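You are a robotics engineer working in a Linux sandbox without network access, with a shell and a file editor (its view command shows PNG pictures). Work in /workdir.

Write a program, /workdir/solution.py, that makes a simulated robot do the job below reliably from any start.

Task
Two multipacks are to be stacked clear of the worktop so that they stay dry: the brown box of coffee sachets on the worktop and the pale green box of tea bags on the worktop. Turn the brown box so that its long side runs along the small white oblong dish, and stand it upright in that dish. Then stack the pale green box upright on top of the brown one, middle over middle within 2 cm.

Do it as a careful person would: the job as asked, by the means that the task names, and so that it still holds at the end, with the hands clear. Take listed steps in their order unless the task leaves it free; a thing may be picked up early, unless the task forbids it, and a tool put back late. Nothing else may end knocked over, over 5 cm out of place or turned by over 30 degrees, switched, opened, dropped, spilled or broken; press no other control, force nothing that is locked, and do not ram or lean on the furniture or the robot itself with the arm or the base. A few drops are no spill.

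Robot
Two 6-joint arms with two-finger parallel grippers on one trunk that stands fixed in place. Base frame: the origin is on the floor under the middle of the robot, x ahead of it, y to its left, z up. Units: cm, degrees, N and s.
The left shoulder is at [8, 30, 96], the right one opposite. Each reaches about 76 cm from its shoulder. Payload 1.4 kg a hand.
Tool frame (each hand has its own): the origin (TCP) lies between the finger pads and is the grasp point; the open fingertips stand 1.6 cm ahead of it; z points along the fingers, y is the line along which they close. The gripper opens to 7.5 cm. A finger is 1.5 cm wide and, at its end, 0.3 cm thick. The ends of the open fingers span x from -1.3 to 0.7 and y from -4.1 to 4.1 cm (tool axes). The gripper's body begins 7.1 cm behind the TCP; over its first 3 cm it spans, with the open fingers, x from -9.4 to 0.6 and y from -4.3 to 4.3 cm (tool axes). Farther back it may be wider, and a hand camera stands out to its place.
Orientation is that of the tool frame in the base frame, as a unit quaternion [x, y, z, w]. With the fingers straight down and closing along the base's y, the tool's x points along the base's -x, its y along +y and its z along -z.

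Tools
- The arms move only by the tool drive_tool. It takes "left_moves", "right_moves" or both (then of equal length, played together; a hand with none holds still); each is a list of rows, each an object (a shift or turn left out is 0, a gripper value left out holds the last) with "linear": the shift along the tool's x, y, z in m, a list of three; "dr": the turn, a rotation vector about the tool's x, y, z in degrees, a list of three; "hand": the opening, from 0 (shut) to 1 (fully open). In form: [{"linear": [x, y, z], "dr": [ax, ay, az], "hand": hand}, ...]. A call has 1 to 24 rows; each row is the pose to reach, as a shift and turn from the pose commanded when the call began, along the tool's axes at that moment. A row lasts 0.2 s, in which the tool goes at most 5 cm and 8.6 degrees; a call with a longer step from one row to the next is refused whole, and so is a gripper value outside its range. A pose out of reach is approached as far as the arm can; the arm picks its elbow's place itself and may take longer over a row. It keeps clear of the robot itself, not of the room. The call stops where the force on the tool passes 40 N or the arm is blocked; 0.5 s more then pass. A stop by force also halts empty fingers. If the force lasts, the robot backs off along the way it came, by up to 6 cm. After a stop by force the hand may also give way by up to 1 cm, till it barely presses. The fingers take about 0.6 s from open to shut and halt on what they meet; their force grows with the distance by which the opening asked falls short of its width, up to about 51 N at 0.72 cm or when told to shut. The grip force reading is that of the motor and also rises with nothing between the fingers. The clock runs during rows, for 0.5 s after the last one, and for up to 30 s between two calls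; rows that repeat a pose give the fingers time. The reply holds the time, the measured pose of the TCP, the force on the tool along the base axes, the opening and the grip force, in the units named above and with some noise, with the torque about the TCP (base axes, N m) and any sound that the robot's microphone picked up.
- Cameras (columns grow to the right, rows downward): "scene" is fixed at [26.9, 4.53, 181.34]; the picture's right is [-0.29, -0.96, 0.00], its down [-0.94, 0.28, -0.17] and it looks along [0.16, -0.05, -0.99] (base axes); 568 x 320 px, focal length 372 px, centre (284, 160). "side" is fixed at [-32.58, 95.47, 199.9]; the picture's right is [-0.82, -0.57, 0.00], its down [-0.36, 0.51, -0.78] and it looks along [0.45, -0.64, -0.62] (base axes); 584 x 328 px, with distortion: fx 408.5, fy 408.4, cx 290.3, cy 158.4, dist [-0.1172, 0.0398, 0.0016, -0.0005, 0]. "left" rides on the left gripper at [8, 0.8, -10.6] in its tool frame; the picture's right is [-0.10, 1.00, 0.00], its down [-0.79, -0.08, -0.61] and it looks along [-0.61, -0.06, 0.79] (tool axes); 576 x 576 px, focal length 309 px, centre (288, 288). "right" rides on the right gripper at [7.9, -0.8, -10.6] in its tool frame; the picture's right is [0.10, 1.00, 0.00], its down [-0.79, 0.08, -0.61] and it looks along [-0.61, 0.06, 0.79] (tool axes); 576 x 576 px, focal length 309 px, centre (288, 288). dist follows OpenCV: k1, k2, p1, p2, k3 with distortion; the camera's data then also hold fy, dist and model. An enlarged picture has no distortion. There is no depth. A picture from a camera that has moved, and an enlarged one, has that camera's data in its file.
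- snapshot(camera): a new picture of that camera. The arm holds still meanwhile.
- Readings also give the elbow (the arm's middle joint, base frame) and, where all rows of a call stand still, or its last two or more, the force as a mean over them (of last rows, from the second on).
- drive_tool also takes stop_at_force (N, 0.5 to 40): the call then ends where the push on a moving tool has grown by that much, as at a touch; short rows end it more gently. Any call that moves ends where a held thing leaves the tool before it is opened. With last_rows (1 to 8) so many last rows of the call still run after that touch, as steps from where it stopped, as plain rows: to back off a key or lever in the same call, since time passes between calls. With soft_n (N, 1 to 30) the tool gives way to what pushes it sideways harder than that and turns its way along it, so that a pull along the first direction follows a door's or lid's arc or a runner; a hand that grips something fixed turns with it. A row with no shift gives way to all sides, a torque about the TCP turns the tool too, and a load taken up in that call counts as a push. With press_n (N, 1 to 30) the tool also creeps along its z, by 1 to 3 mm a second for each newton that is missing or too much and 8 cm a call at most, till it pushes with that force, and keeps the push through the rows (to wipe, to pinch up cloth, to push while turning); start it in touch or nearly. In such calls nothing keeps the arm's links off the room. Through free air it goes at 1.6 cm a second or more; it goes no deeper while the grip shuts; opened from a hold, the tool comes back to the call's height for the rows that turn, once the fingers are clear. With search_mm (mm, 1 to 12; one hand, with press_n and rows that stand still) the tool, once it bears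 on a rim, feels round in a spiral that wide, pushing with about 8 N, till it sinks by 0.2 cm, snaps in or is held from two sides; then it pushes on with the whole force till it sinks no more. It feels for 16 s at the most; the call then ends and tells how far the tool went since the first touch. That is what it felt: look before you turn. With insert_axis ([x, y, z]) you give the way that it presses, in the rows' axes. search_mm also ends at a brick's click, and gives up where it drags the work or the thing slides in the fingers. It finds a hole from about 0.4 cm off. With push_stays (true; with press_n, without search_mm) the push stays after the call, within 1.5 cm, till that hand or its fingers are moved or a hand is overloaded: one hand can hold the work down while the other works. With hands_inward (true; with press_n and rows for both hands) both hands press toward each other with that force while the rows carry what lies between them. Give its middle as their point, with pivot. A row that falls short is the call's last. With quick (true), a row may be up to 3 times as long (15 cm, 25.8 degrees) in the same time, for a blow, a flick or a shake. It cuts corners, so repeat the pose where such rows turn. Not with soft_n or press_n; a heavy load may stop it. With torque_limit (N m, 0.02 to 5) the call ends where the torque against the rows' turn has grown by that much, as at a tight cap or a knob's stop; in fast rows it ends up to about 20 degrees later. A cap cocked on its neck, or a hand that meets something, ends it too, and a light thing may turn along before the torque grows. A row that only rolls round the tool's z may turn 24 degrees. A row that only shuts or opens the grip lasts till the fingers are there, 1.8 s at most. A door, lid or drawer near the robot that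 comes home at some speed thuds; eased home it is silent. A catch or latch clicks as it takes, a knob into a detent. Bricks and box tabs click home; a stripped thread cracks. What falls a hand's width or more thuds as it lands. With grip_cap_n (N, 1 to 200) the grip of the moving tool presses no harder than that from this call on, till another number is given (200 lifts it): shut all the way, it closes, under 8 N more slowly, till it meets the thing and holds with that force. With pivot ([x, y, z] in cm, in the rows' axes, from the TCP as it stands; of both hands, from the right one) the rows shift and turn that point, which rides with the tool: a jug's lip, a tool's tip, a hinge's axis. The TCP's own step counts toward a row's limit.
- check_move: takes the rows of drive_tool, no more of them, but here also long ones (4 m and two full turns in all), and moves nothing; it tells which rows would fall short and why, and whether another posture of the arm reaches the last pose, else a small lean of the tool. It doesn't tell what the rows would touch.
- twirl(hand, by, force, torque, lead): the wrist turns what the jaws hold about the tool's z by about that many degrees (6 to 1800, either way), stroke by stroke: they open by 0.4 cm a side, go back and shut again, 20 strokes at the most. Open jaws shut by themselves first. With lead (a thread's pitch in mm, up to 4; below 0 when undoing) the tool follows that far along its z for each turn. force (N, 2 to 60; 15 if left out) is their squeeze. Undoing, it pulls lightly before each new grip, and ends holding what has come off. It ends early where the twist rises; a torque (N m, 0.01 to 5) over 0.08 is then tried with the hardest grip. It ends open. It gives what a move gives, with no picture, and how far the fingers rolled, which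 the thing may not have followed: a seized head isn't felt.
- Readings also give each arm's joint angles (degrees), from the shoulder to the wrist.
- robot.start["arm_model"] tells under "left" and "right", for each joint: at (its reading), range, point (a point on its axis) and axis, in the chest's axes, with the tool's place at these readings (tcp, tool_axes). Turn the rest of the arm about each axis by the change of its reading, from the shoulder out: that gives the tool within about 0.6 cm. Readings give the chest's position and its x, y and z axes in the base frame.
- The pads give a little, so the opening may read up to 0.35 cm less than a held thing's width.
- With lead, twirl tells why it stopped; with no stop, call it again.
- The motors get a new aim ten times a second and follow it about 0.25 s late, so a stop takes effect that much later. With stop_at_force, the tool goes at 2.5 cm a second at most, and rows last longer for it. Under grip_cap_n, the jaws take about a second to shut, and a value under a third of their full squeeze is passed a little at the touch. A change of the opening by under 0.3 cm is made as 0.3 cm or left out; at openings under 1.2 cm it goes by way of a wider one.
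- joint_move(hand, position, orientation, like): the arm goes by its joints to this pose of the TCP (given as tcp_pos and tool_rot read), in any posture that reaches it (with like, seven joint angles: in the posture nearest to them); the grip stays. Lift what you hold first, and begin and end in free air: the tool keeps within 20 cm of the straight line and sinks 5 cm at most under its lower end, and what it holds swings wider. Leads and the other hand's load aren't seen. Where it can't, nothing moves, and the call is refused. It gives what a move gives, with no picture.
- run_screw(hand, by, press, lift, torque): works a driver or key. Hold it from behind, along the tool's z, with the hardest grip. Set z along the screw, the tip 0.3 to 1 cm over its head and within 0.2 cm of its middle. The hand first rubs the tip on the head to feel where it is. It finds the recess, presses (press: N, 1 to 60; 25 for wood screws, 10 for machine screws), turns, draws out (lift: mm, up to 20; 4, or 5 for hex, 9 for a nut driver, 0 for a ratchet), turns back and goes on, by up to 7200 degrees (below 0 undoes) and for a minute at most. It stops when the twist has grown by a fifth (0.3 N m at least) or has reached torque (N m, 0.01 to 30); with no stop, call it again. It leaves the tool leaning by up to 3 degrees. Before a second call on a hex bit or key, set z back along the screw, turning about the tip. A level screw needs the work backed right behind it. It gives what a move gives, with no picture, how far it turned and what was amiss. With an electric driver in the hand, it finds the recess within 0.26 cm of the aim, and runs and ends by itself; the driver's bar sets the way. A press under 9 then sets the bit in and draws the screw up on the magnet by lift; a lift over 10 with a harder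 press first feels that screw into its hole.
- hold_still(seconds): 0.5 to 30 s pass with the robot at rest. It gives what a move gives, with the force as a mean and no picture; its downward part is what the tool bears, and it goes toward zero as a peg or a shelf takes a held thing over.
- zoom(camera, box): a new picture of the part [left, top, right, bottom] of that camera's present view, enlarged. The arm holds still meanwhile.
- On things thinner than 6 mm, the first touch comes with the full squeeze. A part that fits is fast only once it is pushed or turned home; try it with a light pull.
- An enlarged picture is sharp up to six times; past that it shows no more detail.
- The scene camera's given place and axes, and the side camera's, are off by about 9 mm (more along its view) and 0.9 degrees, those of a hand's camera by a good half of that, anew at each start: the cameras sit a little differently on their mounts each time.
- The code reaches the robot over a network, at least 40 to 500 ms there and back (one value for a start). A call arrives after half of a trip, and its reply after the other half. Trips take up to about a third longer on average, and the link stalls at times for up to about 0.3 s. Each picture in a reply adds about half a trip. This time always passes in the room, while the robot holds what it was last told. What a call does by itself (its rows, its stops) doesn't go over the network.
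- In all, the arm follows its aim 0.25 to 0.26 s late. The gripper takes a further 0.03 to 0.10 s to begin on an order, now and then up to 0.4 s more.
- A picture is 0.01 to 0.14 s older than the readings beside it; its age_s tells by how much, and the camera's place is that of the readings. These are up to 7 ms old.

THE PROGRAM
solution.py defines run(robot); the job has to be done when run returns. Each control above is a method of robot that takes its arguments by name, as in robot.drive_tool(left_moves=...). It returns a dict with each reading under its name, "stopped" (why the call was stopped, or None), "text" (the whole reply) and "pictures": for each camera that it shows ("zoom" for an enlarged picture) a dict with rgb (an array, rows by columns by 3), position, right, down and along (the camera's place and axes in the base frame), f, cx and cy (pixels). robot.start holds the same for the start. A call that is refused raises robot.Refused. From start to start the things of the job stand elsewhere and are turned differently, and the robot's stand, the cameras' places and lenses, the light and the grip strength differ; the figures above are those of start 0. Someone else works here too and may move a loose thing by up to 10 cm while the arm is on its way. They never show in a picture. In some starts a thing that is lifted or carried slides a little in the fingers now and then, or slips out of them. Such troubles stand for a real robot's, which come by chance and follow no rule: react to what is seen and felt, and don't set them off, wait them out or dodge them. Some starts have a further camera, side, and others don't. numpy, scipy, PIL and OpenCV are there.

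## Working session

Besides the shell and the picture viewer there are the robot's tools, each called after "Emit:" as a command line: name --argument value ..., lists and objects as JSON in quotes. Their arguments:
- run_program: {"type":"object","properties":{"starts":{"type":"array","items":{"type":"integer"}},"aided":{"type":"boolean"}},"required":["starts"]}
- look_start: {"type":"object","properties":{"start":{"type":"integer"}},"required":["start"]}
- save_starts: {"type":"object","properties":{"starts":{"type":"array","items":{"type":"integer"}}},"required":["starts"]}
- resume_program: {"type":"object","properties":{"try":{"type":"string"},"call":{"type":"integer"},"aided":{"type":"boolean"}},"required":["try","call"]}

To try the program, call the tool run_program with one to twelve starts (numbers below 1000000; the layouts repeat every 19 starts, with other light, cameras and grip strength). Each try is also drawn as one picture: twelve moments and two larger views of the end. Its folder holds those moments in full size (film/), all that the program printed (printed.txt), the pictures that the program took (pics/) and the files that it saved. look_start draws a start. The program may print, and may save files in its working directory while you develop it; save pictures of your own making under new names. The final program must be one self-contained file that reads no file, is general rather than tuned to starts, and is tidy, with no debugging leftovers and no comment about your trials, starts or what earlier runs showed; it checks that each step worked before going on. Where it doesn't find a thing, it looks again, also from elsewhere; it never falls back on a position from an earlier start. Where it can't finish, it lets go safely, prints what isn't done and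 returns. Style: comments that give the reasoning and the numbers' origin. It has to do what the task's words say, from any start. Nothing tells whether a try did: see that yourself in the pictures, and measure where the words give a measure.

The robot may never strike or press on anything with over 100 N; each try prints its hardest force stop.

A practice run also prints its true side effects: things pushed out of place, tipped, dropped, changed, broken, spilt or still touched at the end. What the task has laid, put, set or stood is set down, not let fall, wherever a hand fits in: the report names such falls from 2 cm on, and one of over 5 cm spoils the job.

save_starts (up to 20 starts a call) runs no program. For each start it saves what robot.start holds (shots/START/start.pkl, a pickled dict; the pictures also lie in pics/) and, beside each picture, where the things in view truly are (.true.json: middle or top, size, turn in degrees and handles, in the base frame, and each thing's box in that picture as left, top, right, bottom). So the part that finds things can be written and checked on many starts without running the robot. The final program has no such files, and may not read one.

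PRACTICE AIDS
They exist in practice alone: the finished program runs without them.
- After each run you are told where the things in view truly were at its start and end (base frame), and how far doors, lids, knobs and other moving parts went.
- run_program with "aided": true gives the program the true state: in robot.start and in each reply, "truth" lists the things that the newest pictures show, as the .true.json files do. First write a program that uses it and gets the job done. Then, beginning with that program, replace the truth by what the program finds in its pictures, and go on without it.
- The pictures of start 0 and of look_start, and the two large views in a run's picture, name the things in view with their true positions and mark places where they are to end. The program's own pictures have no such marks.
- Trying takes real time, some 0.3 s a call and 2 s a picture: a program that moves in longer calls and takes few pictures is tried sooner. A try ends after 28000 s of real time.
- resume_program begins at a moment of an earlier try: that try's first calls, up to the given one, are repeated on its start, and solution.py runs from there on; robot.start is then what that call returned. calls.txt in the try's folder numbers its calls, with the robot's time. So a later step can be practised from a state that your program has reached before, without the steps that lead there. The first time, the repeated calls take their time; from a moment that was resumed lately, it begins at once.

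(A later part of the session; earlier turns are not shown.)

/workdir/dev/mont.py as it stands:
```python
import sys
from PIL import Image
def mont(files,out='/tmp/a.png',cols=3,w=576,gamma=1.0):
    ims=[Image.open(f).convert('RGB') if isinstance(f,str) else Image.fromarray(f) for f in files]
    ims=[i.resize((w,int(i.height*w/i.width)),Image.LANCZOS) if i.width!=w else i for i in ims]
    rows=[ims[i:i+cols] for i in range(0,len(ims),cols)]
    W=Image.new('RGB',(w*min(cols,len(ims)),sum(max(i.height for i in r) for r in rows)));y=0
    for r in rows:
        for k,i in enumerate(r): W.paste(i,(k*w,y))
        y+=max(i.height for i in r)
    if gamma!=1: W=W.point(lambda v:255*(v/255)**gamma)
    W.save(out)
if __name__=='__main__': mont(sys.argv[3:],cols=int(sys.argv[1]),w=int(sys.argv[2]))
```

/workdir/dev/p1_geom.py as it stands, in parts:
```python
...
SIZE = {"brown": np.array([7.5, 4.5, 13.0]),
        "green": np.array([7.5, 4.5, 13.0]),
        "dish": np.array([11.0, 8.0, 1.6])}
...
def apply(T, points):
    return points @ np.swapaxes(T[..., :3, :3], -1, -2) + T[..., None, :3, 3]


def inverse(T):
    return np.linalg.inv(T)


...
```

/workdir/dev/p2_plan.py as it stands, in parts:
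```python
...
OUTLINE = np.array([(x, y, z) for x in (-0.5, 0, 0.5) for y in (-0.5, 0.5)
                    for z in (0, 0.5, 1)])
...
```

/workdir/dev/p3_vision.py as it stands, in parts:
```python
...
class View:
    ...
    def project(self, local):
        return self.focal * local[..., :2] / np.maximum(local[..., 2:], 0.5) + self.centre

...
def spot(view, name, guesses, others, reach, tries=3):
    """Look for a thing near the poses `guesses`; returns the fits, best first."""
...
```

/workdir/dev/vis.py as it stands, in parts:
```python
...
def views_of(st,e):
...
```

```bash
cd /workdir/dev; time python3 t_eyes.py 1 004_start0 004_start7 005_start2 005_start5 005_start6; ls /workdir/runs/005_start5 /workdir/runs/005_start5/pics | head -30
```

```text
0  0 survey 4.9s bdg g[-0.2 -0.5 -0. ] -0 b[-0.4 -0.6 -0.1] 0 d[-0.4 -0.6 -0.1] -0
0  5 hover  0.2s bd  brown rel [0.1 0.2 0.3] yaw 0.1 lean 1.3/2
0  6 low    0.1s bd  brown rel [0.1 0.5 0.5] yaw 0.3 lean 0.9/2
0  7 down   0.1s bd  brown rel [0.5 0.6 0.5] yaw -1.6 lean 1.2/3
0  8 left   0.2s bdg brown rel [ 0.  -0.1 -0.1] yaw -0.0 lean 0.6/0
0  9 pre    0.2s bdg g[-1.5 -0.8  0. ] -1 b[-0.5 -0.4 -0.2] -0 d[-0.6 -0.1  0. ] 1
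0 13 hover  0.2s bdg green rel [-0.   0.3  0.4] yaw -0.3 lean 1.6/2
0 14 low    0.2s bdg green rel [-0.1  0.3  0.4] yaw -0.4 lean 1.8/2
0 15 down   0.2s bdg green rel [-0.   0.2  0.4] yaw -0.6 lean 1.4/1
0 16 left   0.2s bdg green rel [-0.1  0.4  0.3] yaw -0.2 lean 0.4/0
7  0 survey 5.2s bdg g[0.6 0.8 0. ] 0 b[ 0.9  0.7 -0.1] 0 d[ 0.6  0.6 -0.1] 0
7  3 grip   0.1s dg  g[ 0.5  1.3 -0. ] 4 b[ 0.8  0.7 -0. ] 1 d[ 0.4  1.1 -0. ] 0
7  4 lift   0.1s dg  g[-0.2  1.7  0.1] 17 b[ 0.8  0.7 -0. ] 1 d[0.5 1.  0. ] 0
7  5 hover  0.2s bdg g[0.4 1.2 0.1] 1 b[0.7 0.8 0.1] 1 d[ 0.5  0.8 -0. ] 0
7  6 low    0.1s dg  g[0.5 1.5 0.1] 1 b[0.7 0.8 0.1] 1 d[ 0.6  1.2 -0. ] 1
7  7 down   0.1s dg  g[0.4 1.6 0. ] 1 b[0.7 0.8 0.1] 1 d[ 0.5  1.4 -0. ] 1
7  8 left   1.3s bdg g[ 0.5  1.3 -0. ] 0 b[0.6 1.2 0.1] 1 d[ 0.4  1.1 -0. ] 0
7 10 at     0.2s bdg g[0.3 1.4 0.1] 6 b[0.9 0.9 0. ] 1 d[ 0.5  1.1 -0. ] 0
7 11 grip   0.2s bdg g[0.4 1.4 0.1] 5 b[ 0.9  1.  -0.4] 1 d[ 0.5  1.2 -0. ] 0
7 12 lift   0.2s bdg g[0.5 1.3 0.1] 1 b[ 0.9  1.  -0.1] 0 d[ 0.5  1.  -0. ] 0
7 13 hover  0.2s bdg brown rel [ 0.  -0.2 -0.2] yaw -0.5 lean 0.4/1
7 14 low    0.1s bdg brown rel [ 0.1 -0.2 -0.1] yaw -0.5 lean 0.3/1
7 15 down   0.2s bdg brown rel [ 0.1 -0.  -0.4] yaw -10.3 lean 2.1/1
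7 16 left   0.2s bdg brown rel [ 0.1 -0.4 -0.3] yaw -4.0 lean 0.1/0
7 17 pre    0.2s bdg g[ 0.4  1.3 -0. ] 1 b[ 0.3  1.2 -0.1] -0 d[0.3 1.2 0. ] 1
7 18 at     0.1s bdg g[0.1 1.6 0.1] 0 b[ 0.4  1.2 -0.2] -0 d[0.2 1.4 0. ] 2
7 19 grip   0.1s bdg g[ 0.2  1.7 -0.1] 1 b[ 0.4  1.4 -0.2] 0 d[0.2 1.6 0. ] 2
7 20 lift   0.1s bdg g[ 0.2  1.9 -0. ] 1 b[ 0.4  1.5 -0.3] 1 d[0.3 1.7 0. ] 2
7 21 hover  0.2s bdg green rel [-0.2  0.2  0.2] yaw 0.8 lean 2.4/2
7 22 low    0.1s bdg green rel [-0.1  0.2  0.2] yaw 0.8 lean 2.0/2
7 23 down   0.1s bdg green rel [-0.1  0.1  0.2] yaw 1.2 lean 2.1/2
7 24 left   0.2s bdg green rel [-0.3 -0.2  0.5] yaw 3.2 lean 1.8/0
7 25 end    0.2s bdg g[ 0.5  1.2 -0.2] -1 b[ 0.4  1.4 -0.5] 0 d[ 0.3  1.3 -0.1] 0
2  0 survey 5.0s bdg g[ 1.   0.3 -0.1] 1 b[ 1.1  0.4 -0.2] 1 d[ 0.9  0.2 -0. ] 0
2  3 lift   0.1s bdg g[ 1.  -0.1 -0.1] 0 b[ 0.2  2.1 -0.3] -2 d[ 1.1 -0.5  0.1] -0
2  6 left   0.2s bdg g[ 0.9  0.5 -0.3] -0 b[ 1.3  0.1 -0.2] 1 d[ 0.7  0.3 -0. ] 0
2  9 lift   0.2s bdg g[ 0.8  0.8 -0.1] -0 b[ 1.2  0.2 -0.5] 1 d[ 0.7  0.7 -0. ] 0
2 10 hover  0.2s bdg brown rel [ 0.1  0.  -0.1] yaw 1.2 lean 6.5/6
2 11 down   0.2s bdg brown rel [0.1 0.2 0.1] yaw 1.9 lean 7.6/7
2 12 left   0.2s bdg brown rel [ 0.1  0.1 -0.1] yaw 0.6 lean 0.5/0
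2 14 at     0.1s bdg g[0.7 0.4 0. ] 0 b[ 1.4  1.5 -0.5] 0 d[ 0.   0.3 -0. ] -0
2 15 lift   0.2s bdg g[0.7 0.3 0. ] 1 b[ 1.2  1.2 -0.7] 0 d[-0.2 -0.2  0. ] 0
2 16 hover  0.2s bdg green rel [-0.7 -0.4  1.2] yaw 3.5 lean 3.6/6
2 17 down   0.9s bd  MISSING {'green'} green rel [-0.7 -0.6  1.1] yaw 5.0 lean 3.4/5
2 18 left   0.2s bdg green rel [-0.6 -2.2  0.5] yaw 3.8 lean 8.1/0
2 19 end    0.2s dg  MISSING {'brown'} g[ 0.4 -1.1 -0.4] -1 b[ 0.6  0.3 -0.5] 14 d[-0.  0.  0.] 0
5  0 survey 4.8s bdg g[ 1.1  0.3 -0.2] -3 b[ 0.9  0.4 -0.3] -0 d[ 0.9  0.5 -0. ] -0
5  1 pre    0.2s bdg g[ 0.3  0.6 -0.1] 5 b[ 0.7  0.4 -0.3] -0 d[ 0.7  0.5 -0.1] -0
5  2 at     0.1s bdg g[-0.   0.9 -0.3] 6 b[ 0.3  0.4 -0.2] 0 d[ 0.2  0.5 -0.1] 0
5  3 lift   0.1s bdg g[-0.   0.6 -1.6] -1 b[ 0.3  0.5 -0.1] 0 d[ 0.3  0.7 -0. ] 0
5  5 down   0.1s bdg g[ 1.   0.6 -0.6] 1 b[ 0.5 -0.3 -0.2] -4 d[ 0.4  0.1 -0.1] -1
5  7 pre    0.8s bdg g[ 3.8  5.5 -0.1] -22 b[ 0.6  0.1 -0.7] 0 d[0.5 0.2 0.1] 0
5  8 at     0.1s bdg g[4.1 4.8 0.1] -32 b[ 1.1 -0.3 -0.4] 0 d[-0.   0.6 -0. ] 0
5  9 lift   0.6s bdg g[4.2 2.7 0.2] -23 b[ 1.3 -0.6 -0.4] 1 d[ 0.6  0.2 -0. ] 0
5 10 hover  0.2s bd  g[4.2 2.7 0.2] -23 b[ 0.8 -1.4 -1.3] 0 d[ 0.2  0.5 -0.1] -0
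5 11 down   0.1s bd  g[4.2 2.7 0.2] -23 b[ 0.5 -1.5 -2.6] 1 d[-0.5  1.8 -0.1] -0
5 12 left   0.2s bd  g[4.2 2.7 0.2] -23 b[ 0.6 -0.1 -1.1] -0 d[ 0.4  0.1 -0.2] 1
5 13 pre    0.5s bd  MISSING {'green'} g[4.2 2.7 0.2] -23 b[ 0.7 -0.1 -0.3] -0 d[ 0.7 -0.  -0.1] -0
5 14 at     0.1s bd  g[4.2 2.7 0.2] -23 b[ 0.7 -0.1 -0.1] 0 d[ 0.7  0.1 -0. ] 0
5 15 lift   0.1s bdg g[4.  3.4 0.3] -20 b[ 0.8 -0.2  0. ] -1 d[ 0.9  0.3 -0. ] -1
5 16 hover  0.2s bdg brown rel [-0.   0.1 -0.1] yaw -0.1 lean 2.2/3
5 17 down   0.1s bdg brown rel [-0.1 -0.9 -0.2] yaw 0.4 lean 3.2/3
5 18 left   0.2s bdg brown rel [ 0.2 -0.3  0.2] yaw -1.6 lean 2.4/0
5 19 pre    0.2s bdg g[ 3.3  2.6 -0.3] -20 b[ 0.8 -0.1  0. ] -0 d[ 0.7 -0.1  0.1] -0
5 20 at     0.1s bdg g[ 2.7  1.9 -0.1] -14 b[ 0.8 -0.2 -0. ] -1 d[0.8 0.  0. ] -0
5 21 lift   0.1s bdg g[ 0.7 -0.3 -0.1] -15 b[ 0.5 -0.4 -0.3] -0 d[ 0.3 -0.5 -0. ] 1
5 22 hover  0.2s bdg green rel [ 0.5 -0.3 -0.5] yaw -16.1 lean 2.6/3
5 23 down   0.1s bdg green rel [ 0.1  0.  -0.5] yaw -1.1 lean 2.0/2
5 24 left   0.2s bdg green rel [-0.1 -0.3 -0. ] yaw 0.3 lean 0.1/0
6  0 survey 5.2s bdg g[-0.4  1.2  0.3] 0 b[ 0.1  0.6 -0.5] -0 d[-0.2  0.8 -0.1] 0
6  1 pre    1.2s bd  MISSING {'green'} g[-1.6  5.3 -0.2] 42 b[ 0.3  0.5 -0.3] 0 d[ 0.1  0.5 -0.1] 1
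6  2 at     0.5s bd  MISSING {'green'} g[ 0.4 19.3  0. ] 41 b[ 0.4  0.1 -0.5] 0 d[ 0.1  0.5 -0.1] -0
6  3 lift   0.5s bdg g[ 4.2 13.   0.2] 34 b[0.4 0.1 0.2] 1 d[-0.1 -0.6  0. ] 0
6  4 hover  0.2s bd  brown rel [0.2 0.  0. ] yaw 1.3 lean 1.8/2
6  5 down   0.1s bd  brown rel [ 0.3  0.3 -2.5] yaw 1.8 lean 0.4/2
6  6 left   0.2s bd  brown rel [ 0.2 -0.2 -0.6] yaw -1.7 lean 2.9/0
6  7 pre    1.6s bdg g[-0.3  0.4 -0.2] 1 b[ 1.3  2.3 -0.6] -8 d[-0.3  1.   0. ] 2
6  8 at     0.1s bdg g[-0.8 -0.9 -0.1] -0 b[ 1.8  2.9 -0.7] -4 d[-0.2  0.7  0. ] 5
6  9 lift   0.1s bdg g[-1.8 -0.  -1. ] 4 b[ 2.   2.9 -0.8] -4 d[-0.   0.6  0. ] 5
6 10 hover  0.2s bdg green rel [-1.1 -2.5  1.3] yaw -0.7 lean 1.3/0
6 11 down   0.1s bdg green rel [-2.  -3.8  0.3] yaw -2.2 lean 4.8/0
6 12 left   0.2s bdg green rel [ 0.4 -0.2  1.3] yaw 0.9 lean 3.7/0
6 13 end    1.1s bdg g[-2.1  2.6 -0.6] 4 b[-1.   1.3 -0.9] 0 d[-1.   1.2 -0. ] -1
rms [4.8 9.2 6.8] max [20.4 37.8 25.4]
/workdir/runs/005_start5:
calls.txt
film
film.png
log.pkl
pics
printed.txt
solution.py

/workdir/runs/005_start5/pics:
000_left.json
000_left.png
000_right.json
000_right.png
000_scene.json
000_scene.png
000_side.json
000_side.png
004_left.json
004_left.png
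005_right.json
005_right.png
006_zoom.json
006_zoom.png
007_zoom.json
007_zoom.png
011_left.json
011_left.png
012_right.json
012_right.png
real	0m50.271s
user	0m49.780s
sys	0m0.540s
```

```bash
cd /workdir/dev; cat > t_show.py <<'EOF'
from vis import *
# usage: run step [step..] : raw pics with colour maps
d=sys.argv[1]; st,log=pickle.load(open(f'/workdir/runs/{d}/log.pkl','rb'))
ims=[]
for i in map(int,sys.argv[2:]):
    e=log[i]; arms,vs=views_of(st,e)
    for v in vs[:2]:
        ims.append(v.raw)
        ims.append((np.dstack([v.maps['brown'],v.maps['green'],v.maps['dish']])*255).astype(np.uint8))
mont(ims,cols=4,w=480)
EOF
python3 t_show.py 005_start6 0 1 5
```

```text
(no output)
```

View /tmp/a.png

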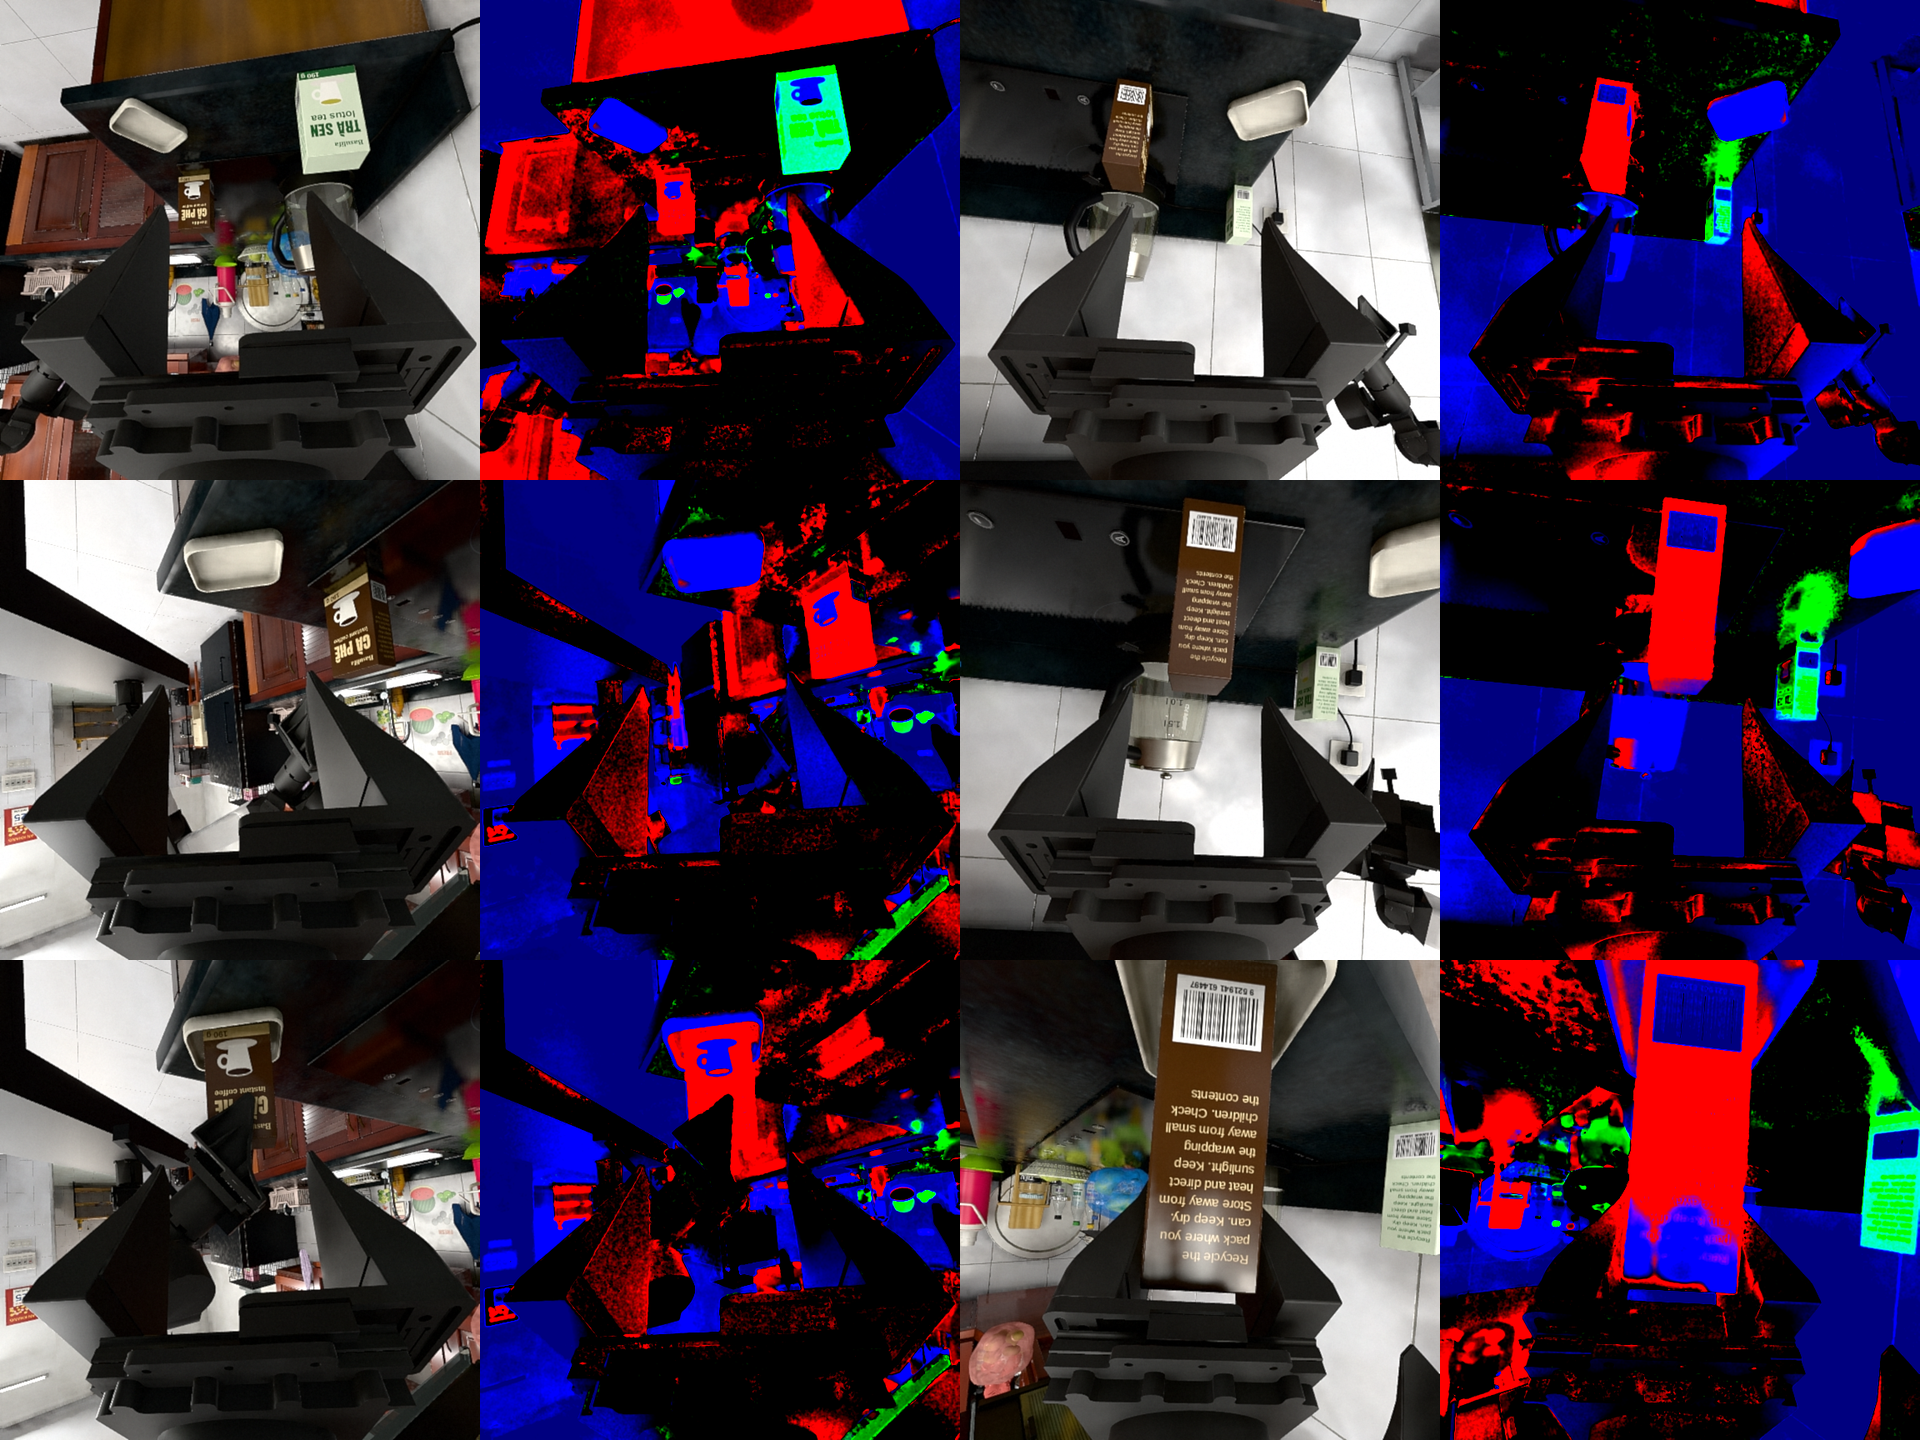

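```bash
cd /workdir/dev; df -h /workdir | tail -1; cat > t_stats.py <<'EOF'
from vis import *
data={n:[[],[]] for n in SIZE}
for d in '004_start0 004_start7 005_start1 005_start2 005_start5 005_start6'.split():
    st,log=pickle.load(open(f'/workdir/runs/{d}/log.pkl','rb'))
    for i,e in enumerate(log):
        if e['tag'] not in('survey','pre','left','end','at'): continue
        arms,vs=views_of(st,e)
        for v in vs[:3]:
            for n,T in e['things'].items():
                if e['tilt'][n]>1: continue
                oth=[(m,U) for m,U in e['things'].items() if m!=n]
                f=spot(v,n,[T],oth,2.8)
                if not f or f[0][1]['support']<.8 or f[0][1]['share']<.55: continue
                T2=f[0][0]; px=v.project(apply(inverse(v.camera)@T2,OUTLINE*SIZE[n]))
                m=np.zeros(v.open.shape,np.uint8); cv2.fillConvexPoly(m,cv2.convexHull(px.round().astype(np.int32)),1)
                ins=cv2.erode(m,np.ones((7,7)))>0; out=(cv2.dilate(m,np.ones((41,41)))>0)&~(cv2.dilate(m,np.ones((7,7)))>0)
                smooth=cv2.GaussianBlur(v.raw.astype(np.float32),(0,0),.8)+4; light=smooth.mean(-1)
                red,blue=np.moveaxis(np.log(smooth[...,::2]/smooth[...,1:2]),-1,0)
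                tiles=((light>110)&(smooth.max(-1)<252)&(np.abs(red-blue)<.25)&(np.abs(red+blue)<.14))
                if tiles.sum()>500: red,blue=red-np.median(red[tiles]),blue-np.median(blue[tiles])
                F=np.dstack([light,red-blue,-(red+blue)/2])
                for k,mm in enumerate((ins,out)):
                    x=F[mm&(v.fingers==0)]
                    if len(x): data[n][k].append(x[np.random.randint(len(x),size=1500)])
pickle.dump(data,open('/tmp/stats.pkl','wb'))
ims=[]
for n in('green','brown','dish'):
    I,O=[np.concatenate(x) for x in data[n]]; print(n,len(data[n][0]))
    def feat(F):
        if n=='green': return [(np.log(F[:,0]),F[:,2],(2,5.6),(-.1,.6)),(F[:,1],F[:,2],(-.6,.6),(-.1,.6))]
        if n=='brown': return [(np.log(F[:,0]),F[:,1],(2,5.6),(-.3,2.)),(F[:,1],(F[:,1]/2-F[:,2])/np.maximum(F[:,1],.01),(-.3,2.),(-.2,1.2))]
        return [(np.log(F[:,0]),F[:,1],(2,5.6),(-.3,.6)),(F[:,1],F[:,2],(-.3,.6),(-.15,.2))]
    for a,b in zip(feat(I),feat(O)):
        H=[np.histogram2d(x[1],x[0],bins=120,range=(x[3],x[2]))[0] for x in(a,b)]
        im=np.dstack([np.log1p(H[1]),np.log1p(H[0]),0*H[0]]); im=np.clip(im*45,0,255).astype(np.uint8)[::-1]
        im=cv2.resize(im,(480,480),interpolation=cv2.INTER_NEAREST)
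        for t in np.linspace(0,1,7)[1:-1]:
            cv2.putText(im,'%.2f'%(a[2][0]+t*(a[2][1]-a[2][0])),(int(t*480)-15,475),0,.4,(255,255,255)); cv2.line(im,(int(t*480),455),(int(t*480),462),(255,255,255))
            cv2.putText(im,'%.2f'%(a[3][0]+t*(a[3][1]-a[3][0])),(2,int(480-t*480)+4),0,.4,(255,255,255))
        ims.append(im)
mont([ims[i] for i in(0,2,4,1,3,5)],cols=3,w=480)
EOF
python3 t_stats.py
```

```text
/dev/vda        252G  2.0G   80G   3% /
green 62
brown 62
dish 66
```

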